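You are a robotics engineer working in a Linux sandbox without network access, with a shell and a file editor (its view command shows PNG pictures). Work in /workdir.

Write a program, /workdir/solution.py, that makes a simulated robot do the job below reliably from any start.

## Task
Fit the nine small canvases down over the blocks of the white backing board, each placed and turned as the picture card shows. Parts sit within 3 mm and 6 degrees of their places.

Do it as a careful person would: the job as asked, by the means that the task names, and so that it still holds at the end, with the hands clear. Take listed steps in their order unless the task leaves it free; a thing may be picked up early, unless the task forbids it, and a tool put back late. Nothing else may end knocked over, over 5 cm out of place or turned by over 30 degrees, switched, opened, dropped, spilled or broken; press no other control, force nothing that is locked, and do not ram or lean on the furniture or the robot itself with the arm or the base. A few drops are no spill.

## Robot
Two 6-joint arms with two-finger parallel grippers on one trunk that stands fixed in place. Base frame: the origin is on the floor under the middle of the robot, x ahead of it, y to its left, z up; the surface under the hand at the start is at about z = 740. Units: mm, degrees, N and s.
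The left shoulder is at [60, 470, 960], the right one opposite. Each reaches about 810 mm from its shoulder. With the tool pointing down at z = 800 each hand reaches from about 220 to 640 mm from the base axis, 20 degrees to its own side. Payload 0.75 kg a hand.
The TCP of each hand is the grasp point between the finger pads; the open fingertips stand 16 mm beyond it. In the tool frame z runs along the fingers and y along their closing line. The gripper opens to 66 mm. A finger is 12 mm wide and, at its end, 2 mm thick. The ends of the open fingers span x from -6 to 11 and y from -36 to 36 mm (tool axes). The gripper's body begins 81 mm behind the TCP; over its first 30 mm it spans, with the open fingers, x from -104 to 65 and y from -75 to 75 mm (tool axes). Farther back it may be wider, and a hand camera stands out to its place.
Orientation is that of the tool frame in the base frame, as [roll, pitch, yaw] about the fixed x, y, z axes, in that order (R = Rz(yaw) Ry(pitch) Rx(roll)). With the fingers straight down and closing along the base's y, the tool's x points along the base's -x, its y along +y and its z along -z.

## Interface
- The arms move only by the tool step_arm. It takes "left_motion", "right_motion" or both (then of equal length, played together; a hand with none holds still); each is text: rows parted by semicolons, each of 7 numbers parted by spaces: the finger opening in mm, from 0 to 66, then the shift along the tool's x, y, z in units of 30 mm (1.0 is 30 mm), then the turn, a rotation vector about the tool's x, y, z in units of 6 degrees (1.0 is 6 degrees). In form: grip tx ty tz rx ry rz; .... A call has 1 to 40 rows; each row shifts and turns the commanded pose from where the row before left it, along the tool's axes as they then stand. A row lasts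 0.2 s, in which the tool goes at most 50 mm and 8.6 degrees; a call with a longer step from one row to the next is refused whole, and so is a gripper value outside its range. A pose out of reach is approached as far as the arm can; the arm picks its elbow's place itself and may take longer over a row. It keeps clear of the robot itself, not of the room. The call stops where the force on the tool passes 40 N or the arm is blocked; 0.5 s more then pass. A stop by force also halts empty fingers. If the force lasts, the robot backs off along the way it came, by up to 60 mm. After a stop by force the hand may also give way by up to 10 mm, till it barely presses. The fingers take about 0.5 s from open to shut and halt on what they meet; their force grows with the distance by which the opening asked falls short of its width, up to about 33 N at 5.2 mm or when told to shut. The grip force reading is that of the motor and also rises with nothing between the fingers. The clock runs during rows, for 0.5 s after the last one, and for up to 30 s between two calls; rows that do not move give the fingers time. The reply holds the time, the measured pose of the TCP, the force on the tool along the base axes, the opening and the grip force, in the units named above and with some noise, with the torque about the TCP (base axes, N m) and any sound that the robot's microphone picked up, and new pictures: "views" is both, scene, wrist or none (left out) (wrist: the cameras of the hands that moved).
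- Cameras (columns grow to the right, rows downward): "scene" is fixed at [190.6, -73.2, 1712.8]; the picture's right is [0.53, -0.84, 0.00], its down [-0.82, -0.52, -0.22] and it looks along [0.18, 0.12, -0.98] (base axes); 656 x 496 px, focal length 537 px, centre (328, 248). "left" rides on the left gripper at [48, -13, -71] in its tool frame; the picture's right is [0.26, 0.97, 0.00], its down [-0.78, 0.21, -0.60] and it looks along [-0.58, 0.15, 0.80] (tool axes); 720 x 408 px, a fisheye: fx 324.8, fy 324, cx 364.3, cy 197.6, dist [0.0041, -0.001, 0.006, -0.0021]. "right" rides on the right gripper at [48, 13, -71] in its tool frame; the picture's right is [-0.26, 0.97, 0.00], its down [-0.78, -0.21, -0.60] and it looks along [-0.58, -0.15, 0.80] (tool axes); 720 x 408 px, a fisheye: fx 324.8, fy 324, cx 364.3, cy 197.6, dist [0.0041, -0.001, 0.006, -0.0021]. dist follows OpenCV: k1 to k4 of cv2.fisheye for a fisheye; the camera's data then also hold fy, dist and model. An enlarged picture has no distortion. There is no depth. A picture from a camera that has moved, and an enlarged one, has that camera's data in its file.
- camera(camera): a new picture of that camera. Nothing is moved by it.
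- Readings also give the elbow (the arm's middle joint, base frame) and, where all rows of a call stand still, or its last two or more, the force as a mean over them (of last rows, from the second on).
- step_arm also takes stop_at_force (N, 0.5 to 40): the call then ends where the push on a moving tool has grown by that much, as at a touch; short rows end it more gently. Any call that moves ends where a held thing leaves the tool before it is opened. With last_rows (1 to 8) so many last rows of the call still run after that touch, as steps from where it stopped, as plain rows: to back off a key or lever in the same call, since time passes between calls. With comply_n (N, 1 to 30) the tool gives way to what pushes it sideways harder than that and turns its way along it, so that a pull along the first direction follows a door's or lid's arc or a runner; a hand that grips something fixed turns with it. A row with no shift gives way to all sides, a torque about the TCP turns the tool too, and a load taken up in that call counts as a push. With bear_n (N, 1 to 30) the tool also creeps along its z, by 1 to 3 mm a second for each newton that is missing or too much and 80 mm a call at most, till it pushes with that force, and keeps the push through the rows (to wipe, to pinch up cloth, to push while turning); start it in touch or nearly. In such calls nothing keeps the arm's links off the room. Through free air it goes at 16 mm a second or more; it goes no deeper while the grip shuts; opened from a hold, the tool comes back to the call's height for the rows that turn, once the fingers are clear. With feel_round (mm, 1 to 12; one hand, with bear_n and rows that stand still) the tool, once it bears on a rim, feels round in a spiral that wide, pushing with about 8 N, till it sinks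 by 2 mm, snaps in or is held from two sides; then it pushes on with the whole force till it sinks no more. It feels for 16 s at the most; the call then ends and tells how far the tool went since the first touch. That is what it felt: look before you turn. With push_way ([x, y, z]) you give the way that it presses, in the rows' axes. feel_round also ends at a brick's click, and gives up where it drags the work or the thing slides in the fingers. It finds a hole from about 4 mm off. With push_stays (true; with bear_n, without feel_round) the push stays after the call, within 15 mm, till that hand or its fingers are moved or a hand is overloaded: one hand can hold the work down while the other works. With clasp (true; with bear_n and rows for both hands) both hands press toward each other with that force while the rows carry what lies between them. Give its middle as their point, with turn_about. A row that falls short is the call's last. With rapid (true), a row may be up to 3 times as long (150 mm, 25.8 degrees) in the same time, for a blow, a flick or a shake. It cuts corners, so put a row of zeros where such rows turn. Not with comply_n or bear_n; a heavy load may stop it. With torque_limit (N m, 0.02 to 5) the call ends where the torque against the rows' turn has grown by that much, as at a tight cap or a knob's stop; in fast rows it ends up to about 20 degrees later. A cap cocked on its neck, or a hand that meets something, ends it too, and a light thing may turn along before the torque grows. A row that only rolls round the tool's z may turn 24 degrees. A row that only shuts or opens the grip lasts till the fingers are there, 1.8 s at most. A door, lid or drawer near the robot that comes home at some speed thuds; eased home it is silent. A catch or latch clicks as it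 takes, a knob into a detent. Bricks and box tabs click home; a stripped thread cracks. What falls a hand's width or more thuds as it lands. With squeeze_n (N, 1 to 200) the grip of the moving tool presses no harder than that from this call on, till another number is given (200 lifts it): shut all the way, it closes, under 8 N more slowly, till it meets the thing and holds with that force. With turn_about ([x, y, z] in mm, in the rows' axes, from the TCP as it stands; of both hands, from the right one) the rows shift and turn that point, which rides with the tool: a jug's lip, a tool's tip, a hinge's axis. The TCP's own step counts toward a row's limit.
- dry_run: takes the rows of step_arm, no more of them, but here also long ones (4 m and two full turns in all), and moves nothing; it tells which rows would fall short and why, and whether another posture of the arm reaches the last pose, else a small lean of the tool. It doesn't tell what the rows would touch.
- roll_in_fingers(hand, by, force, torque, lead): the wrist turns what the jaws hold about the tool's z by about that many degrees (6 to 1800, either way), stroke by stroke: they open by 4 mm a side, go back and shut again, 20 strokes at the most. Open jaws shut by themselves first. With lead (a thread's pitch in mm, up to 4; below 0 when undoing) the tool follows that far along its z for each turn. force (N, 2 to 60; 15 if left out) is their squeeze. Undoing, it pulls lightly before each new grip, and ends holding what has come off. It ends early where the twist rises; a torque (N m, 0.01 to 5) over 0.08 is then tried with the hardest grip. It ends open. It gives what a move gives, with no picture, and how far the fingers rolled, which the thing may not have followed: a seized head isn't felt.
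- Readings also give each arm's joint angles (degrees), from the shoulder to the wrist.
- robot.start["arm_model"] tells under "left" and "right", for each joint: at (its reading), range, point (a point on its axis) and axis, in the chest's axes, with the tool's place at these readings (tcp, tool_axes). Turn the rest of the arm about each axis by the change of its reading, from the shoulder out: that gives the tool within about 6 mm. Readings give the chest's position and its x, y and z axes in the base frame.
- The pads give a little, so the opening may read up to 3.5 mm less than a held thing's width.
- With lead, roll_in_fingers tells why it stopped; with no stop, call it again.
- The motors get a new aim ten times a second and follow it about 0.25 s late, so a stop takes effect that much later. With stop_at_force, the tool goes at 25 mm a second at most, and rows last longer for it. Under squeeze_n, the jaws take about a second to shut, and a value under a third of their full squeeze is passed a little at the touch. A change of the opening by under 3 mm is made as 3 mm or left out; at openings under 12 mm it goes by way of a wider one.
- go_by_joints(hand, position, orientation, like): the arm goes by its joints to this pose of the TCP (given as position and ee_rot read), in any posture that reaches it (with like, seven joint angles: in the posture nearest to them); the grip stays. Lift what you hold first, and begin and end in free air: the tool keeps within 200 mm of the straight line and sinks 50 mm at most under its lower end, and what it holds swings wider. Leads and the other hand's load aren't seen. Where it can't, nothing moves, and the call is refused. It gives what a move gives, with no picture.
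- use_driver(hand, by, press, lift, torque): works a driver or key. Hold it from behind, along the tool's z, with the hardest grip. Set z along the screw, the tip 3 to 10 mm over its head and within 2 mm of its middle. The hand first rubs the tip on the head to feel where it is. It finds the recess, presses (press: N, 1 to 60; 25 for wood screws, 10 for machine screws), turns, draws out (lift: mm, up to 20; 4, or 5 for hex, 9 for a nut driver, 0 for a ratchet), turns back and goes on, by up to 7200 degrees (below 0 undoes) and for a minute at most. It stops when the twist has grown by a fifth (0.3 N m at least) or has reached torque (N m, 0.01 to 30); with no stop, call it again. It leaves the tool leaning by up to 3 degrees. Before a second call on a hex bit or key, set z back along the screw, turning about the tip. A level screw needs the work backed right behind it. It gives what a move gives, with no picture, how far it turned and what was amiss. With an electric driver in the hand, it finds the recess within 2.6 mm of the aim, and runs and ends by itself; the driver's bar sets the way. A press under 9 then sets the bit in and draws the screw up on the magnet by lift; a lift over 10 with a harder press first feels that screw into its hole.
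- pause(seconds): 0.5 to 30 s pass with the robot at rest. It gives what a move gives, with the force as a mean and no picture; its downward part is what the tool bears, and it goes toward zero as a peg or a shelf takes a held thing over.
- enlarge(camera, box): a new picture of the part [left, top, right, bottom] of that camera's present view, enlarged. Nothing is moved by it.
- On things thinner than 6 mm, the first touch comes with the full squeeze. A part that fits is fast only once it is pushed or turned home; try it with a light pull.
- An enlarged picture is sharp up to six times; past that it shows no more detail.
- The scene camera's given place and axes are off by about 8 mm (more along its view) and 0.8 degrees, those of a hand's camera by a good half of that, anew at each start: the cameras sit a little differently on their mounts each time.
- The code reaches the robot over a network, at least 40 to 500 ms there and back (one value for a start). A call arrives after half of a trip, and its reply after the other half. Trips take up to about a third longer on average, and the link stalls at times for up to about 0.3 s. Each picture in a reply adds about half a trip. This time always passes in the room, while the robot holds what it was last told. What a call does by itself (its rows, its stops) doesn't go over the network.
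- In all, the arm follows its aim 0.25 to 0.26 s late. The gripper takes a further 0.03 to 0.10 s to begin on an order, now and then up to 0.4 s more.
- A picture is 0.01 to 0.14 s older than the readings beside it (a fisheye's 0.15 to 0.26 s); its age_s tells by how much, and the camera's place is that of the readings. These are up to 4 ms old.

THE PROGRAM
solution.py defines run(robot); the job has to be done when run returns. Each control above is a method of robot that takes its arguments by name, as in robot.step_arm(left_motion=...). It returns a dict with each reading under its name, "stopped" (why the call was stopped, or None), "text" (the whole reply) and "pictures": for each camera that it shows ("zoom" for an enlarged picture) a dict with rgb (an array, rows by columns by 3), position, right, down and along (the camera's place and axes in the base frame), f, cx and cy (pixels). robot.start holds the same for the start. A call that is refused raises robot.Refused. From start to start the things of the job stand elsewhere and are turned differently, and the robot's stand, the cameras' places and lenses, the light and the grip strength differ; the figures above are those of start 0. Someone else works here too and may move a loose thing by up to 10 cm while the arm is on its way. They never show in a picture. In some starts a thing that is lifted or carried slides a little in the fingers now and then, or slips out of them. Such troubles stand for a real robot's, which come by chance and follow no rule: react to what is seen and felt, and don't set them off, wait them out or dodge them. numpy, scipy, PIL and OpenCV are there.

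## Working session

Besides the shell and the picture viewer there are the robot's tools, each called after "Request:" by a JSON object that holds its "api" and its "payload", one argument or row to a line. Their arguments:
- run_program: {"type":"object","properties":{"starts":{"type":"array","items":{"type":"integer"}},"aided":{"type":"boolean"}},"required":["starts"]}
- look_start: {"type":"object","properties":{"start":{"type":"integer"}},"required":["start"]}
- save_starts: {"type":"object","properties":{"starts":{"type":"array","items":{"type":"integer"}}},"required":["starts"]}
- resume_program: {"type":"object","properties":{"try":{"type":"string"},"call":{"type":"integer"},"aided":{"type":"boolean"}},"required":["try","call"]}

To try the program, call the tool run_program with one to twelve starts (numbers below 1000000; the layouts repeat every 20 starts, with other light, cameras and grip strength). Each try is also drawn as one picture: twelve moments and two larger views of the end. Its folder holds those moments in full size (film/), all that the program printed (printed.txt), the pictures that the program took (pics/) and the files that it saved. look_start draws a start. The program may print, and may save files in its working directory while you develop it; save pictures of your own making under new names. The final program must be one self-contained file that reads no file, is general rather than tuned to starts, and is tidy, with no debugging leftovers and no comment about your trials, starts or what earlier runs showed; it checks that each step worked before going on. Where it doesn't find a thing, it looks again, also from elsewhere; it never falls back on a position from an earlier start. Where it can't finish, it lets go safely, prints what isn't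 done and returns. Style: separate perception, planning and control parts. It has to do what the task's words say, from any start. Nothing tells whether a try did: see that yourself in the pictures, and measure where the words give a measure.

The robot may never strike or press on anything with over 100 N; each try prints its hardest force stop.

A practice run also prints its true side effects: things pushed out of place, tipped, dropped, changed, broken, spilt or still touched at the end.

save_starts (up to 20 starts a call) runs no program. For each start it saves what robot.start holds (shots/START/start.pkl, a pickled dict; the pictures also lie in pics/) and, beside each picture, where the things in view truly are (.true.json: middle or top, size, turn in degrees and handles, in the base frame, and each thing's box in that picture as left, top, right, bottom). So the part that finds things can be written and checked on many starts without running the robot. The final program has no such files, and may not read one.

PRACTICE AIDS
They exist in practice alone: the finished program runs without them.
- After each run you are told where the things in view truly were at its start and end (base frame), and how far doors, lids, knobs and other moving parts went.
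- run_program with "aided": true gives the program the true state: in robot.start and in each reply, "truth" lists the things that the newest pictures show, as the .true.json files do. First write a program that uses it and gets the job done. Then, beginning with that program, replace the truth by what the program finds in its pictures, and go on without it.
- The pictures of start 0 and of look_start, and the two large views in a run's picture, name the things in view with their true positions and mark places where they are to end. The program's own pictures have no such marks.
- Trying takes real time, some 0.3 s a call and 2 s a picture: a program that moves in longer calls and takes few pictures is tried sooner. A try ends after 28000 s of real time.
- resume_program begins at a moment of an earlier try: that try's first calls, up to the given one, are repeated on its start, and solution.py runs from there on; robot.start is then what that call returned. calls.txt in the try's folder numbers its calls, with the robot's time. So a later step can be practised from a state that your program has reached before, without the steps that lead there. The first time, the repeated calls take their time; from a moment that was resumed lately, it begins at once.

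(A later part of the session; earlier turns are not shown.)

View /workdir/runs/022_start309/film.png

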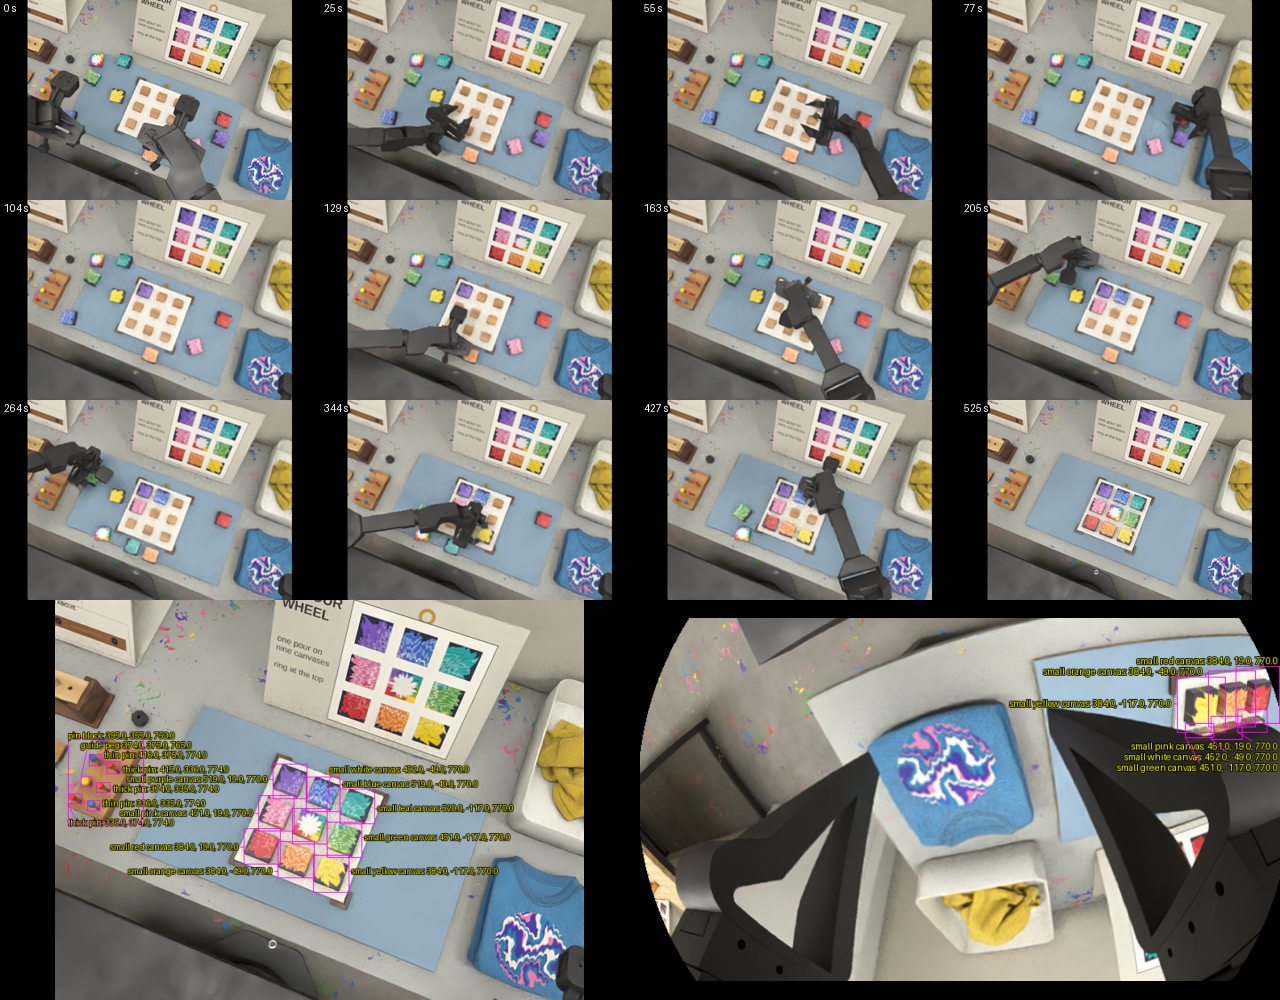

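```bash
cd /workdir; python3 - <<'E'
import glob,cv2,numpy as np
ims=[]
for d in sorted(glob.glob('runs/022_*')):
    im=cv2.imread(sorted(glob.glob(d+'/film/*.png'))[-1]); im=cv2.resize(im,(480,363),interpolation=cv2.INTER_AREA)
    cv2.putText(im,d[-3:],(6,24),0,0.8,(0,0,255),2); ims.append(im)
cv2.imwrite('/tmp/ends022.png',np.vstack([np.hstack(ims[i:i+4]) for i in (0,4,8)]))
E
```

```text
(no output)
```

View /tmp/ends022.png

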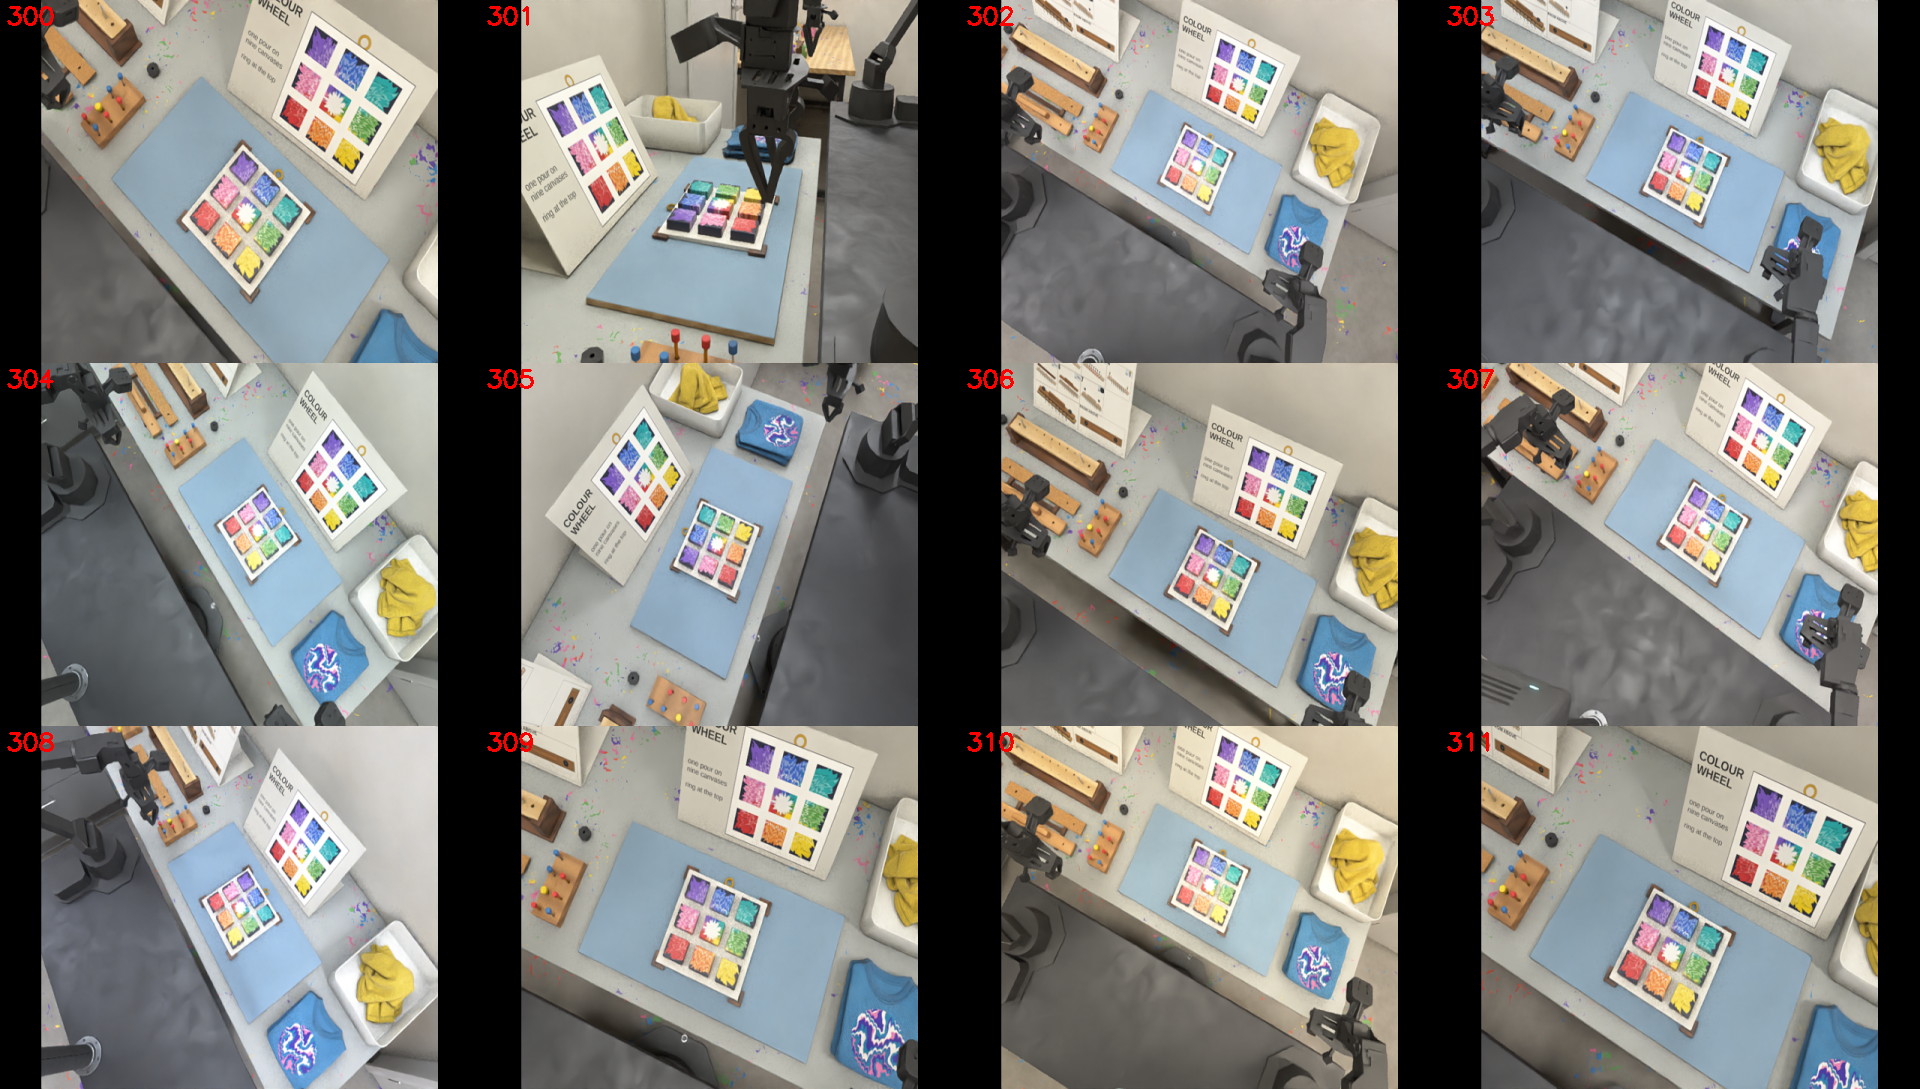

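Request:
{"api": "run_program", "payload": {
  "starts": [312,313,314,315,316,317,318,319,4421,5563,7786,9091]
}}

```text
start 312: the program ran to its end; ended at 595 s after 320 calls; force stops 0; side effects: none; picture: runs/023_start312/film.png
truly, at the start (base frame, mm): small purple canvas middle [503.0, -189.0, 761.0], turned -20.0 degrees; small blue canvas middle [387.0, 279.0, 761.0], turned 31.0 degrees; small teal canvas middle [351.0, -58.0, 761.0], turned 89.0 degrees; small pink canvas middle [400.0, -172.0, 761.0], turned -93.0 degrees; small white canvas middle [636.0, 235.0, 761.0], turned -82.0 degrees; small green canvas middle [543.0, 283.0, 761.0], turned 69.0 degrees; small red canvas middle [400.0, -255.0, 761.0], turned 89.0 degrees; small orange canvas middle [586.0, -250.0, 761.0], turned -165.0 degrees; small yellow canvas middle [478.0, 168.0, 761.0], turned 14.0 degrees; backing board middle [510.0, 0.0, 762.0], turned -90.0 degrees; thin pin middle [386.0, 385.0, 774.0], turned 90.0 degrees; blue lesson board middle [500.0, 0.0, 749.0], turned -90.0 degrees; thick pin middle [424.0, 386.0, 774.0], turned 90.0 degrees; thick pin middle [465.0, 386.0, 774.0], turned 90.0 degrees; thick pin middle [385.0, 424.0, 774.0], turned 90.0 degrees; guide peg middle [424.0, 425.0, 765.0], turned 90.0 degrees
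truly, at the end (base frame, mm): small purple canvas middle [568.0, 69.0, 770.0], turned -90.0 degrees; small blue canvas middle [569.0, 1.0, 770.0], turned -90.0 degrees; small teal canvas middle [568.0, -68.0, 770.0], turned -90.0 degrees; small pink canvas middle [501.0, 68.0, 770.0], turned -90.0 degrees; small white canvas middle [501.0, 0.0, 770.0], turned -90.0 degrees; small green canvas middle [501.0, -67.0, 770.0], turned -90.0 degrees; small red canvas middle [433.0, 69.0, 770.0], turned -90.0 degrees; small orange canvas middle [433.0, 1.0, 770.0], turned -90.0 degrees; small yellow canvas middle [433.0, -68.0, 770.0], turned -90.0 degrees; thin pin middle [386.0, 385.0, 774.0], turned 90.0 degrees; thick pin middle [385.0, 424.0, 774.0], turned 90.0 degrees; thick pin middle [424.0, 386.0, 774.0], turned 90.0 degrees; guide peg middle [424.0, 425.0, 765.0], turned 90.0 degrees; thin pin middle [466.0, 425.0, 774.0], turned 90.0 degrees; thick pin middle [465.0, 386.0, 774.0], turned 90.0 degrees; pin block middle [445.0, 405.0, 753.0], turned -90.0 degrees
All nine canvases are fitted.

start 313: the program ran to its end; ended at 621 s after 352 calls; force stops 0; side effects: none; picture: runs/023_start313/film.png
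truly, at the start (base frame, mm): small purple canvas middle [564.0, -311.0, 761.0], turned 154.0 degrees; small blue canvas middle [626.0, 115.0, 761.0], turned 112.0 degrees; small teal canvas middle [635.0, 198.0, 761.0], turned -136.0 degrees; small pink canvas middle [469.0, -272.0, 761.0], turned -113.0 degrees; small white canvas middle [502.0, 73.0, 761.0], turned -78.0 degrees; small green canvas middle [365.0, 67.0, 761.0], turned 150.0 degrees; small red canvas middle [380.0, -302.0, 761.0], turned 53.0 degrees; small orange canvas middle [658.0, -329.0, 761.0], turned -134.0 degrees; small yellow canvas middle [513.0, 192.0, 761.0], turned -102.0 degrees; comb handle middle [382.0, 580.0, 772.0], turned -90.0 degrees; backing board middle [511.0, -100.0, 762.0], turned -90.0 degrees; blue lesson board middle [500.0, -100.0, 749.0], turned -90.0 degrees; batten rest middle [420.0, 580.0, 746.0], turned -90.0 degrees; cork strip middle [458.0, 580.0, 754.0], turned -90.0 degrees; folded paint shirt middle [480.0, -535.0, 771.0], turned -89.0 degrees; comb bar middle [575.0, 580.0, 826.0], turned -90.0 degrees
truly, at the end (base frame, mm): small purple canvas middle [569.0, -31.0, 770.0], turned -90.0 degrees; small blue canvas middle [570.0, -99.0, 770.0], turned -90.0 degrees; small teal canvas middle [569.0, -167.0, 770.0], turned -90.0 degrees; small pink canvas middle [502.0, -31.0, 770.0], turned -90.0 degrees; small white canvas middle [501.0, -99.0, 770.0], turned -90.0 degrees; small green canvas middle [501.0, -167.0, 770.0], turned -90.0 degrees; small red canvas middle [433.0, -31.0, 770.0], turned -90.0 degrees; small orange canvas middle [433.0, -99.0, 770.0], turned -90.0 degrees; small yellow canvas middle [433.0, -167.0, 770.0], turned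 -90.0 degrees; thick pin middle [385.0, 324.0, 774.0], turned 90.0 degrees; thin pin middle [386.0, 285.0, 774.0], turned 90.0 degrees; guide peg middle [424.0, 325.0, 765.0], turned 90.0 degrees; thick pin middle [424.0, 285.0, 774.0], turned 90.0 degrees; comb handle middle [382.0, 580.0, 772.0], turned -90.0 degrees; thin pin middle [466.0, 325.0, 774.0], turned 90.0 degrees; thick pin middle [465.0, 286.0, 774.0], turned 90.0 degrees
Setback: the canvas lies differently than planned for
Setback: the canvas lies differently than planned for
Setback: the canvas did not go over its block
All nine canvases are fitted.

start 314: the program ran to its end; ended at 541 s after 278 calls; force stops 0; side effects: none; picture: runs/023_start314/film.png
truly, at the start (base frame, mm): small purple canvas middle [419.0, -210.0, 761.0], turned 49.0 degrees; small blue canvas middle [372.0, 308.0, 761.0], turned 2.0 degrees; small teal canvas middle [468.0, 312.0, 761.0], turned -89.0 degrees; small pink canvas middle [480.0, -115.0, 761.0], turned 158.0 degrees; small white canvas middle [599.0, 317.0, 761.0], turned 55.0 degrees; small green canvas middle [324.0, 212.0, 761.0], turned -24.0 degrees; small red canvas middle [311.0, -138.0, 761.0], turned -46.0 degrees; small orange canvas middle [558.0, -209.0, 761.0], turned -123.0 degrees; small yellow canvas middle [485.0, 236.0, 761.0], turned -92.0 degrees; backing board middle [460.0, 50.0, 762.0], turned -90.0 degrees; blue lesson board middle [450.0, 50.0, 749.0], turned -90.0 degrees; thin pin middle [336.0, 435.0, 774.0], turned 90.0 degrees; thick pin middle [374.0, 436.0, 774.0], turned 90.0 degrees; thick pin middle [415.0, 436.0, 774.0], turned 90.0 degrees; thick pin middle [335.0, 474.0, 774.0],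 turned 90.0 degrees; folded paint shirt middle [430.0, -385.0, 771.0], turned -89.0 degrees
truly, at the end (base frame, mm): small purple canvas middle [519.0, 117.0, 770.0], turned -90.0 degrees; small blue canvas middle [518.0, 50.0, 770.0], turned -90.0 degrees; small teal canvas middle [519.0, -19.0, 770.0], turned -90.0 degrees; small pink canvas middle [451.0, 117.0, 770.0], turned -90.0 degrees; small white canvas middle [451.0, 50.0, 770.0], turned -90.0 degrees; small green canvas middle [451.0, -18.0, 770.0], turned -90.0 degrees; small red canvas middle [383.0, 117.0, 770.0], turned -90.0 degrees; small orange canvas middle [383.0, 50.0, 770.0], turned -90.0 degrees; small yellow canvas middle [382.0, -18.0, 770.0], turned -90.0 degrees; thin pin middle [336.0, 435.0, 774.0], turned 90.0 degrees; thick pin middle [335.0, 474.0, 774.0], turned 90.0 degrees; thick pin middle [374.0, 436.0, 774.0], turned 90.0 degrees; guide peg middle [374.0, 475.0, 765.0], turned 90.0 degrees; thick pin middle [415.0, 436.0, 774.0], turned 90.0 degrees; thin pin middle [416.0, 475.0, 774.0], turned 90.0 degrees; pin block middle [395.0, 455.0, 753.0], turned -90.0 degrees
All nine canvases are fitted.

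start 315: the program ran to its end; ended at 711 s after 331 calls; force stops 0; side effects: none; picture: runs/023_start315/film.png
truly, at the start (base frame, mm): small purple canvas middle [548.0, -220.0, 761.0], turned 60.0 degrees; small blue canvas middle [386.0, 228.0, 761.0], turned 173.0 degrees; small teal canvas middle [460.0, 265.0, 757.0], turned -68.0 degrees; small pink canvas middle [544.0, -320.0, 761.0], turned -157.0 degrees; small white canvas middle [618.0, 162.0, 758.0], turned -179.0 degrees; small green canvas middle [350.0, 122.0, 761.0], turned 3.0 degrees; small red canvas middle [335.0, -313.0, 761.0], turned 122.0 degrees; small orange canvas middle [463.0, -230.0, 761.0], turned -73.0 degrees; small yellow canvas middle [531.0, 234.0, 761.0], turned -178.0 degrees; thin pin middle [336.0, 335.0, 774.0], turned 90.0 degrees; thick pin middle [374.0, 335.0, 774.0], turned 90.0 degrees; thick pin middle [415.0, 336.0, 774.0], turned 90.0 degrees; thin pin middle [416.0, 375.0, 774.0], turned 90.0 degrees; thick pin middle [335.0, 374.0, 774.0], turned 90.0 degrees; thin pin middle [455.0, 376.0, 774.0], turned 90.0 degrees; guide peg middle [374.0, 375.0, 765.0], turned 90.0 degrees
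truly, at the end (base frame, mm): small purple canvas middle [519.0, 19.0, 770.0], turned -90.0 degrees; small blue canvas middle [519.0, -49.0, 770.0], turned -90.0 degrees; small teal canvas middle [519.0, -117.0, 770.0], turned -90.0 degrees; small pink canvas middle [452.0, 19.0, 770.0], turned -90.0 degrees; small white canvas middle [452.0, -49.0, 770.0], turned -90.0 degrees; small green canvas middle [452.0, -117.0, 770.0], turned -90.0 degrees; small red canvas middle [384.0, 19.0, 770.0], turned -90.0 degrees; small orange canvas middle [383.0, -49.0, 770.0], turned -90.0 degrees; small yellow canvas middle [383.0, -117.0, 770.0], turned -90.0 degrees; thick pin middle [335.0, 374.0, 774.0], turned 90.0 degrees; thin pin middle [336.0, 335.0, 774.0], turned 90.0 degrees; thick pin middle [374.0, 335.0, 774.0], turned 90.0 degrees; guide peg middle [374.0, 375.0, 765.0], turned 90.0 degrees; thin pin middle [416.0, 375.0, 774.0], turned 90.0 degrees; thick pin middle [415.0, 336.0, 774.0], turned 90.0 degrees; pin block middle [395.0, 355.0, 753.0], turned -90.0 degrees
All nine canvases are fitted.

start 316: the program ran to its end; ended at 487 s after 280 calls; force stops 0; side effects: none; picture: runs/023_start316/film.png
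truly, at the start (base frame, mm): small purple canvas middle [511.0, -156.0, 761.0], turned 32.0 degrees; small blue canvas middle [303.0, 77.0, 761.0], turned 179.0 degrees; small teal canvas middle [436.0, 356.0, 759.0], turned -14.0 degrees; small pink canvas middle [321.0, -117.0, 761.0], turned 177.0 degrees; small white canvas middle [576.0, 282.0, 761.0], turned 155.0 degrees; small green canvas middle [332.0, 332.0, 761.0], turned 55.0 degrees; small red canvas middle [398.0, -216.0, 761.0], turned -124.0 degrees; small orange canvas middle [604.0, -137.0, 761.0], turned -51.0 degrees; small yellow canvas middle [450.0, 244.0, 761.0], turned -134.0 degrees; backing board middle [460.0, 50.0, 762.0], turned -90.0 degrees; blue lesson board middle [450.0, 50.0, 749.0], turned -90.0 degrees; thin pin middle [336.0, 435.0, 774.0], turned 90.0 degrees; folded paint shirt middle [430.0, -385.0, 771.0], turned -89.0 degrees; thick pin middle [374.0, 435.0, 774.0], turned 90.0 degrees; folded paint shirt middle [440.0, -381.0, 750.0], turned -91.0 degrees; thick pin middle [415.0, 436.0, 774.0], turned 90.0 degrees
truly, at the end (base frame, mm): small purple canvas middle [519.0, 117.0, 770.0], turned -90.0 degrees; small blue canvas middle [519.0, 49.0, 770.0], turned -90.0 degrees; small teal canvas middle [519.0, -19.0, 770.0], turned -90.0 degrees; small pink canvas middle [451.0, 117.0, 770.0], turned -90.0 degrees; small white canvas middle [452.0, 49.0, 770.0], turned -90.0 degrees; small green canvas middle [451.0, -19.0, 770.0], turned -90.0 degrees; small red canvas middle [384.0, 117.0, 770.0], turned -90.0 degrees; small orange canvas middle [383.0, 50.0, 770.0], turned -90.0 degrees; small yellow canvas middle [383.0, -19.0, 770.0], turned -90.0 degrees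; thin pin middle [336.0, 435.0, 774.0], turned 90.0 degrees; thick pin middle [335.0, 474.0, 774.0], turned 90.0 degrees; thick pin middle [374.0, 435.0, 774.0], turned 90.0 degrees; guide peg middle [374.0, 475.0, 765.0], turned 90.0 degrees; thick pin middle [415.0, 436.0, 774.0], turned 90.0 degrees; thin pin middle [416.0, 475.0, 774.0], turned 90.0 degrees; pin block middle [395.0, 455.0, 753.0], turned -90.0 degrees
All nine canvases are fitted.

start 317: the program ran to its end; ended at 632 s after 360 calls; force stops 0; side effects: none; picture: runs/023_start317/film.png
truly, at the start (base frame, mm): small purple canvas middle [476.0, -224.0, 761.0], turned -84.0 degrees; small blue canvas middle [397.0, 296.0, 761.0], turned 145.0 degrees; small teal canvas middle [567.0, 181.0, 761.0], turned -56.0 degrees; small pink canvas middle [400.0, -172.0, 761.0], turned -93.0 degrees; small white canvas middle [634.0, 312.0, 758.0], turned 17.0 degrees; small green canvas middle [369.0, 174.0, 761.0], turned 38.0 degrees; small red canvas middle [400.0, -255.0, 761.0], turned 89.0 degrees; small orange canvas middle [551.0, -237.0, 761.0], turned 88.0 degrees; small yellow canvas middle [498.0, 285.0, 761.0], turned -106.0 degrees; thin pin middle [386.0, 385.0, 774.0], turned 90.0 degrees; thick pin middle [424.0, 385.0, 774.0], turned 90.0 degrees; thick pin middle [385.0, 424.0, 774.0], turned 90.0 degrees; thick pin middle [465.0, 386.0, 774.0], turned 90.0 degrees; thin pin middle [466.0, 425.0, 774.0], turned 90.0 degrees; guide peg middle [424.0, 425.0, 765.0], turned 90.0 degrees; pin block middle [445.0, 405.0, 753.0], turned -90.0 degrees
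truly, at the end (base frame, mm): small purple canvas middle [569.0, 67.0, 770.0], turned -90.0 degrees; small blue canvas middle [569.0, -1.0, 770.0], turned -90.0 degrees; small teal canvas middle [569.0, -69.0, 770.0], turned -90.0 degrees; small pink canvas middle [502.0, 67.0, 770.0], turned -90.0 degrees; small white canvas middle [502.0, -1.0, 770.0], turned -90.0 degrees; small green canvas middle [501.0, -69.0, 770.0], turned -90.0 degrees; small red canvas middle [433.0, 67.0, 770.0], turned -90.0 degrees; small orange canvas middle [433.0, -1.0, 770.0], turned -90.0 degrees; small yellow canvas middle [433.0, -69.0, 770.0], turned -90.0 degrees; thin pin middle [386.0, 385.0, 774.0], turned 90.0 degrees; thick pin middle [385.0, 424.0, 774.0], turned 90.0 degrees; thick pin middle [424.0, 385.0, 774.0], turned 90.0 degrees; guide peg middle [424.0, 425.0, 765.0], turned 90.0 degrees; thin pin middle [466.0, 425.0, 774.0], turned 90.0 degrees; thick pin middle [465.0, 386.0, 774.0], turned 90.0 degrees; pin block middle [445.0, 405.0, 753.0], turned -90.0 degrees
All nine canvases are fitted.

start 318: the program ran to its end; ended at 531 s after 279 calls; force stops 0; side effects: none; picture: runs/023_start318/film.png
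truly, at the start (base frame, mm): small purple canvas middle [289.0, -317.0, 761.0], turned 5.0 degrees; small blue canvas middle [323.0, 201.0, 761.0], turned 112.0 degrees; small teal canvas middle [481.0, 124.0, 761.0], turned 100.0 degrees; small pink canvas middle [326.0, -223.0, 761.0], turned -129.0 degrees; small white canvas middle [529.0, 228.0, 761.0], turned -145.0 degrees; small green canvas middle [345.0, 113.0, 761.0], turned 160.0 degrees; small red canvas middle [425.0, -225.0, 761.0], turned 115.0 degrees; small orange canvas middle [540.0, -300.0, 761.0], turned 103.0 degrees; small yellow canvas middle [568.0, 121.0, 759.0], turned 75.0 degrees; thin pin middle [286.0, 335.0, 774.0], turned 90.0 degrees; backing board middle [411.0, -50.0, 762.0], turned -90.0 degrees; thick pin middle [324.0, 335.0, 774.0], turned 90.0 degrees; blue lesson board middle [400.0, -50.0, 749.0], turned -90.0 degrees; thick pin middle [365.0, 336.0, 774.0], turned 90.0 degrees; thick pin middle [285.0, 374.0, 774.0], turned 90.0 degrees; thin pin middle [366.0, 375.0, 774.0], turned 90.0 degrees
truly, at the end (base frame, mm): small purple canvas middle [470.0, 19.0, 770.0], turned -90.0 degrees; small blue canvas middle [469.0, -49.0, 770.0], turned -90.0 degrees; small teal canvas middle [469.0, -117.0, 770.0], turned -90.0 degrees; small pink canvas middle [401.0, 19.0, 770.0], turned -90.0 degrees; small white canvas middle [401.0, -49.0, 770.0], turned -90.0 degrees; small green canvas middle [401.0, -117.0, 770.0], turned -90.0 degrees; small red canvas middle [333.0, 19.0, 770.0], turned -90.0 degrees; small orange canvas middle [333.0, -49.0, 770.0], turned -90.0 degrees; small yellow canvas middle [334.0, -117.0, 770.0], turned -90.0 degrees; thick pin middle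 [285.0, 374.0, 774.0], turned 90.0 degrees; thin pin middle [286.0, 335.0, 774.0], turned 90.0 degrees; thick pin middle [324.0, 335.0, 774.0], turned 90.0 degrees; guide peg middle [324.0, 375.0, 765.0], turned 90.0 degrees; thin pin middle [366.0, 375.0, 774.0], turned 90.0 degrees; thick pin middle [365.0, 336.0, 774.0], turned 90.0 degrees; thin pin middle [405.0, 376.0, 774.0], turned 90.0 degrees
All nine canvases are fitted.

start 319: the program ran to its end; ended at 674 s after 363 calls; force stops 0; side effects: none; picture: runs/023_start319/film.png
truly, at the start (base frame, mm): small purple canvas middle [436.0, -269.0, 761.0], turned 80.0 degrees; small blue canvas middle [456.0, 203.0, 761.0], turned 168.0 degrees; small teal canvas middle [558.0, 172.0, 761.0], turned 46.0 degrees; small pink canvas middle [352.0, -126.0, 761.0], turned 84.0 degrees; small white canvas middle [535.0, 315.0, 757.0], turned 20.0 degrees; small green canvas middle [353.0, 92.0, 761.0], turned 87.0 degrees; small red canvas middle [617.0, -224.0, 761.0], turned -2.0 degrees; small orange canvas middle [484.0, -150.0, 761.0], turned 81.0 degrees; small yellow canvas middle [635.0, 261.0, 761.0], turned -167.0 degrees; thin pin middle [386.0, 385.0, 774.0], turned 90.0 degrees; thick pin middle [424.0, 386.0, 774.0], turned 90.0 degrees; thick pin middle [465.0, 386.0, 774.0], turned 90.0 degrees; thick pin middle [385.0, 424.0, 774.0], turned 90.0 degrees; thin pin middle [466.0, 425.0, 774.0], turned 90.0 degrees; guide peg middle [424.0, 425.0, 765.0], turned 90.0 degrees; pin block middle [445.0, 405.0, 753.0], turned -90.0 degrees
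truly, at the end (base frame, mm): small purple canvas middle [569.0, 69.0, 770.0], turned -90.0 degrees; small blue canvas middle [569.0, 0.0, 770.0], turned -90.0 degrees; small teal canvas middle [569.0, -67.0, 770.0], turned -90.0 degrees; small pink canvas middle [501.0, 68.0, 770.0], turned -90.0 degrees; small white canvas middle [501.0, 0.0, 770.0], turned -90.0 degrees; small green canvas middle [501.0, -67.0, 770.0], turned -90.0 degrees; small red canvas middle [433.0, 68.0, 770.0], turned -89.0 degrees; small orange canvas middle [433.0, 1.0, 770.0], turned -90.0 degrees; small yellow canvas middle [432.0, -68.0, 770.0], turned -90.0 degrees; thin pin middle [386.0, 385.0, 774.0], turned 90.0 degrees; thick pin middle [385.0, 424.0, 774.0], turned 90.0 degrees; thick pin middle [424.0, 386.0, 774.0], turned 90.0 degrees; guide peg middle [424.0, 425.0, 765.0], turned 90.0 degrees; thin pin middle [466.0, 425.0, 774.0], turned 90.0 degrees; thick pin middle [465.0, 386.0, 774.0], turned 90.0 degrees; pin block middle [445.0, 405.0, 753.0], turned -90.0 degrees
Setback: the canvas lies differently than planned for
All nine canvases are fitted.

start 4421: the program ran to its end; ended at 520 s after 275 calls; force stops 0; side effects: none; picture: runs/023_start4421/film.png
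truly, at the start (base frame, mm): small purple canvas middle [389.0, -171.0, 761.0], turned 135.0 degrees; small blue canvas middle [333.0, 346.0, 761.0], turned -131.0 degrees; small teal canvas middle [555.0, 249.0, 761.0], turned -52.0 degrees; small pink canvas middle [290.0, -142.0, 761.0], turned 16.0 degrees; small white canvas middle [440.0, 321.0, 761.0], turned 73.0 degrees; small green canvas middle [313.0, 261.0, 761.0], turned 79.0 degrees; small red canvas middle [544.0, -215.0, 761.0], turned -94.0 degrees; small orange canvas middle [519.0, -106.0, 761.0], turned 58.0 degrees; small yellow canvas middle [573.0, 363.0, 756.0], turned 83.0 degrees; thick pin middle [365.0, 436.0, 774.0], turned 90.0 degrees; thin pin middle [405.0, 476.0, 774.0], turned 90.0 degrees; thin pin middle [366.0, 475.0, 774.0], turned 90.0 degrees; thick pin middle [324.0, 435.0, 774.0], turned 90.0 degrees; clamp knob middle [485.0, 455.0, 749.0], turned 90.0 degrees; thin pin middle [286.0, 435.0, 774.0], turned 90.0 degrees; pin block middle [345.0, 455.0, 753.0], turned -90.0 degrees
truly, at the end (base frame, mm): small purple canvas middle [469.0, 118.0, 770.0], turned -90.0 degrees; small blue canvas middle [468.0, 50.0, 770.0], turned -90.0 degrees; small teal canvas middle [469.0, -19.0, 770.0], turned -90.0 degrees; small pink canvas middle [401.0, 118.0, 770.0], turned -90.0 degrees; small white canvas middle [401.0, 49.0, 770.0], turned -90.0 degrees; small green canvas middle [401.0, -19.0, 770.0], turned -90.0 degrees; small red canvas middle [332.0, 118.0, 770.0], turned -90.0 degrees; small orange canvas middle [333.0, 50.0, 770.0], turned -90.0 degrees; small yellow canvas middle [333.0, -18.0, 770.0], turned -90.0 degrees; thick pin middle [324.0, 435.0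, 774.0], turned 90.0 degrees; thick pin middle [365.0, 436.0, 774.0], turned 90.0 degrees; thin pin middle [366.0, 475.0, 774.0], turned 90.0 degrees; guide peg middle [324.0, 475.0, 765.0], turned 90.0 degrees; folded paint shirt middle [380.0, -385.0, 771.0], turned -89.0 degrees; thin pin middle [405.0, 476.0, 774.0], turned 90.0 degrees; pin block middle [345.0, 455.0, 753.0], turned -90.0 degrees
All nine canvases are fitted.

start 5563: the program ran to its end; ended at 616 s after 335 calls; force stops 0; side effects: none; picture: runs/023_start5563/film.png
truly, at the start (base frame, mm): small purple canvas middle [619.0, -254.0, 758.0], turned 77.0 degrees; small blue canvas middle [440.0, 262.0, 757.0], turned -94.0 degrees; small teal canvas middle [517.0, 111.0, 761.0], turned -64.0 degrees; small pink canvas middle [544.0, -288.0, 761.0], turned -83.0 degrees; small white canvas middle [533.0, 226.0, 761.0], turned 127.0 degrees; small green canvas middle [320.0, 226.0, 761.0], turned -75.0 degrees; small red canvas middle [330.0, -261.0, 761.0], turned -146.0 degrees; small orange canvas middle [445.0, -227.0, 761.0], turned -165.0 degrees; small yellow canvas middle [435.0, 143.0, 761.0], turned -44.0 degrees; backing board middle [460.0, -50.0, 762.0], turned -90.0 degrees; blue lesson board middle [450.0, -50.0, 749.0], turned -90.0 degrees; thin pin middle [336.0, 335.0, 774.0], turned 90.0 degrees; folded paint shirt middle [430.0, -485.0, 771.0], turned -89.0 degrees; folded paint shirt middle [440.0, -481.0, 750.0], turned -91.0 degrees; thick pin middle [374.0, 335.0, 774.0], turned 90.0 degrees; thick pin middle [415.0, 336.0, 774.0], turned 90.0 degrees
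truly, at the end (base frame, mm): small purple canvas middle [519.0, 17.0, 770.0], turned -90.0 degrees; small blue canvas middle [519.0, -50.0, 770.0], turned -90.0 degrees; small teal canvas middle [518.0, -119.0, 770.0], turned -90.0 degrees; small pink canvas middle [451.0, 18.0, 770.0], turned -90.0 degrees; small white canvas middle [451.0, -50.0, 770.0], turned -89.0 degrees; small green canvas middle [451.0, -118.0, 770.0], turned -90.0 degrees; small red canvas middle [382.0, 17.0, 770.0], turned -90.0 degrees; small orange canvas middle [383.0, -50.0, 770.0], turned -90.0 degrees; small yellow canvas middle [383.0, -118.0, 770.0], turned -90.0 degrees; thick pin middle [335.0, 374.0, 774.0], turned 90.0 degrees; thin pin middle [336.0, 335.0, 774.0], turned 90.0 degrees; thick pin middle [374.0, 335.0, 774.0], turned 90.0 degrees; guide peg middle [374.0, 375.0, 765.0], turned 90.0 degrees; thin pin middle [416.0, 375.0, 774.0], turned 90.0 degrees; thick pin middle [415.0, 336.0, 774.0], turned 90.0 degrees; pin block middle [395.0, 355.0, 753.0], turned -90.0 degrees
All nine canvases are fitted.

start 7786: the program ran to its end; ended at 706 s after 371 calls; force stops 0; side effects: none; picture: runs/023_start7786/film.png
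truly, at the start (base frame, mm): small purple canvas middle [486.0, -264.0, 761.0], turned -63.0 degrees; small blue canvas middle [372.0, 252.0, 761.0], turned 99.0 degrees; small teal canvas middle [527.0, 286.0, 761.0], turned -57.0 degrees; small pink canvas middle [398.0, -219.0, 761.0], turned -29.0 degrees; small white canvas middle [600.0, 255.0, 761.0], turned 0.0 degrees; small green canvas middle [400.0, 172.0, 761.0], turned 3.0 degrees; small red canvas middle [524.0, -182.0, 761.0], turned 110.0 degrees; small orange canvas middle [629.0, -223.0, 761.0], turned -88.0 degrees; small yellow canvas middle [675.0, 280.0, 757.0], turned 51.0 degrees; thin pin middle [386.0, 385.0, 774.0], turned 90.0 degrees; thick pin middle [424.0, 386.0, 774.0], turned 90.0 degrees; thick pin middle [465.0, 386.0, 774.0], turned 90.0 degrees; thick pin middle [385.0, 424.0, 774.0], turned 90.0 degrees; thin pin middle [466.0, 425.0, 774.0], turned 90.0 degrees; guide peg middle [424.0, 425.0, 765.0], turned 90.0 degrees; pin block middle [445.0, 405.0, 753.0], turned -90.0 degrees
truly, at the end (base frame, mm): small purple canvas middle [570.0, 68.0, 770.0], turned -90.0 degrees; small blue canvas middle [569.0, 0.0, 770.0], turned -90.0 degrees; small teal canvas middle [569.0, -68.0, 770.0], turned -90.0 degrees; small pink canvas middle [502.0, 68.0, 770.0], turned -90.0 degrees; small white canvas middle [501.0, 0.0, 770.0], turned -90.0 degrees; small green canvas middle [501.0, -67.0, 770.0], turned -90.0 degrees; small red canvas middle [434.0, 68.0, 770.0], turned -90.0 degrees; small orange canvas middle [434.0, 1.0, 770.0], turned -90.0 degrees; small yellow canvas middle [433.0, -67.0, 770.0], turned -90.0 degrees; thin pin middle [386.0, 385.0, 774.0],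 turned 90.0 degrees; thick pin middle [385.0, 424.0, 774.0], turned 90.0 degrees; thick pin middle [424.0, 386.0, 774.0], turned 90.0 degrees; guide peg middle [424.0, 425.0, 765.0], turned 90.0 degrees; thin pin middle [466.0, 425.0, 774.0], turned 90.0 degrees; thick pin middle [465.0, 386.0, 774.0], turned 90.0 degrees; pin block middle [445.0, 405.0, 753.0], turned -90.0 degrees
Setback: the canvas did not go over its block
All nine canvases are fitted.

start 9091: the program ran to its end; ended at 611 s after 323 calls; force stops 0; side effects: none; picture: runs/023_start9091/film.png
truly, at the start (base frame, mm): small purple canvas middle [500.0, -255.0, 761.0], turned -5.0 degrees; small blue canvas middle [374.0, 290.0, 761.0], turned 94.0 degrees; small teal canvas middle [597.0, 285.0, 761.0], turned -108.0 degrees; small pink canvas middle [384.0, -178.0, 761.0], turned -138.0 degrees; small white canvas middle [506.0, 162.0, 761.0], turned -67.0 degrees; small green canvas middle [381.0, 187.0, 761.0], turned 95.0 degrees; small red canvas middle [609.0, -154.0, 761.0], turned 18.0 degrees; small orange canvas middle [523.0, -155.0, 761.0], turned -111.0 degrees; small yellow canvas middle [484.0, 285.0, 761.0], turned -177.0 degrees; thin pin middle [386.0, 385.0, 774.0], turned 90.0 degrees; thick pin middle [424.0, 385.0, 774.0], turned 90.0 degrees; thick pin middle [465.0, 386.0, 774.0], turned 90.0 degrees; thick pin middle [385.0, 424.0, 774.0], turned 90.0 degrees; thin pin middle [466.0, 425.0, 774.0], turned 90.0 degrees; guide peg middle [424.0, 425.0, 765.0], turned 90.0 degrees; thin pin middle [505.0, 426.0, 774.0], turned 90.0 degrees
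truly, at the end (base frame, mm): small purple canvas middle [568.0, 68.0, 770.0], turned -90.0 degrees; small blue canvas middle [569.0, 0.0, 770.0], turned -90.0 degrees; small teal canvas middle [569.0, -68.0, 770.0], turned -90.0 degrees; small pink canvas middle [501.0, 67.0, 770.0], turned -90.0 degrees; small white canvas middle [501.0, -1.0, 770.0], turned -90.0 degrees; small green canvas middle [501.0, -68.0, 770.0], turned -90.0 degrees; small red canvas middle [433.0, 68.0, 770.0], turned -90.0 degrees; small orange canvas middle [432.0, 0.0, 770.0], turned -90.0 degrees; small yellow canvas middle [433.0, -69.0, 770.0], turned -90.0 degrees; thin pin middle [386.0, 385.0, 774.0], turned 90.0 degrees; thick pin middle [385.0, 424.0, 774.0], turned 90.0 degrees; thick pin middle [424.0, 385.0, 774.0], turned 90.0 degrees; guide peg middle [424.0, 425.0, 765.0], turned 90.0 degrees; thin pin middle [466.0, 425.0, 774.0], turned 90.0 degrees; thick pin middle [465.0, 386.0, 774.0], turned 90.0 degrees; pin block middle [445.0, 405.0, 753.0], turned -90.0 degrees
All nine canvases are fitted.
```

```bash
cd /workdir; python3 - <<'E'
import glob,cv2,numpy as np
ims=[]
for d in sorted(glob.glob('runs/023_*')):
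    im=cv2.imread(sorted(glob.glob(d+'/film/*.png'))[-1]); im=cv2.resize(im,(440,333),interpolation=cv2.INTER_AREA)
    cv2.putText(im,d.split('start')[1],(6,24),0,0.8,(0,0,255),2); ims.append(im)
cv2.imwrite('/tmp/ends023.png',np.vstack([np.hstack(ims[i:i+4]) for i in (0,4,8)]))
E
cat runs/02[23]_*/printed.txt | sort | uniq -c; grep -l "over its block" runs/02[23]_*/printed.txt | wc -l; grep -l Setback runs/02[23]_*/printed.txt | wc -l
md5sum solution.py runs/02[23]_*/solution.py | cut -d' ' -f1 | uniq -c
ls runs/022_start301/pics | head -8; ls runs/022_start301/pics | wc -l
python3 - <<'E'
import glob
for d in sorted(glob.glob('/workdir/runs/02[23]_*')):
    if 'over its block' not in open(d+'/printed.txt').read(): continue
    rows=[l.split() for l in open(d+'/calls.txt') if l[0].isdigit()]
    cams=[(int(r[0]),float(r[1])) for r in rows if r[3] in('camera','enlarge')]
    print(d[-13:],[(a[0],b[0],round(b[1]-a[1])) for a,b in zip(cams,cams[1:]) if b[0]-a[0]>=10 and (b[1]-a[1])/(b[0]-a[0])<2.2][:30])
E
```

```text
     24 All nine canvases are fitted.
      8 Setback: the canvas did not go over its block
      3 Setback: the canvas lies differently than planned for
      1 Setback: there is no room to put the canvas down as planned
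7
9
     25 1513512d1feb374dd38795016fd78d6c
000_left.json
000_left.png
000_right.json
000_right.png
000_scene.json
000_scene.png
003_scene.json
003_scene.png
124
/022_start301 [(54, 64, 16), (64, 76, 18), (91, 103, 19), (113, 123, 17), (162, 172, 18), (172, 186, 20), (202, 212, 17), (238, 250, 19)]
/022_start302 [(80, 92, 24), (92, 103, 15), (103, 116, 17), (125, 140, 18), (160, 171, 16), (225, 235, 14), (244, 254, 14), (263, 275, 15), (277, 289, 19), (289, 299, 14)]
/022_start307 [(49, 60, 15), (69, 80, 16), (106, 116, 14), (118, 128, 21), (128, 139, 15), (168, 181, 17), (181, 196, 20), (217, 228, 18), (228, 243, 20), (254, 266, 17), (268, 278, 16), (278, 288, 14)]
/022_start308 [(49, 60, 16), (69, 82, 18), (109, 124, 22), (133, 143, 15), (153, 166, 18), (206, 216, 15), (229, 245, 22)]
/022_start309 [(47, 61, 16), (177, 191, 18), (221, 232, 13), (232, 252, 23), (281, 297, 18), (297, 307, 12), (309, 319, 14), (319, 331, 15)]
/023_start313 [(49, 60, 15), (113, 128, 20), (150, 166, 23), (166, 176, 14), (203, 214, 16), (216, 227, 16), (227, 239, 16), (249, 265, 20), (267, 279, 16), (279, 290, 15), (293, 303, 20), (322, 334, 16), (334, 347, 17)]
023_start7786 [(63, 76, 18), (105, 119, 20), (145, 156, 16), (167, 180, 17), (180, 191, 16), (236, 247, 16), (256, 266, 15), (277, 292, 21), (295, 313, 33), (324, 335, 22), (335, 345, 15), (355, 366, 15)]
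```

View /tmp/ends023.png

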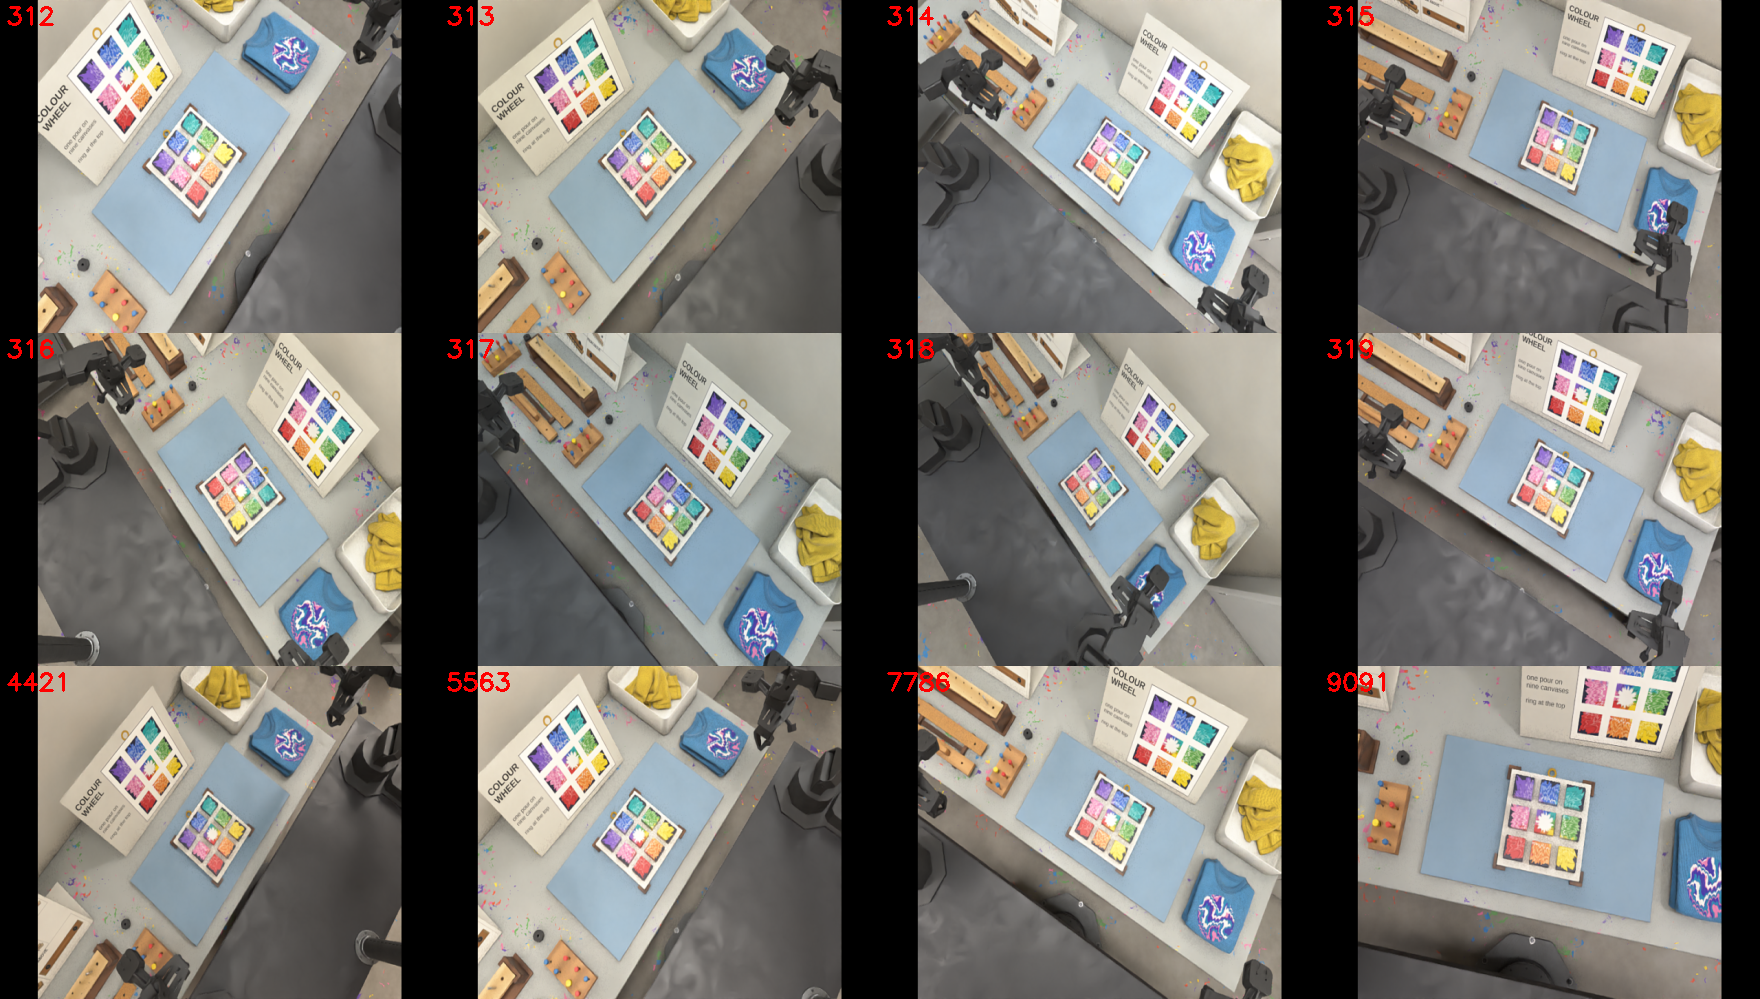

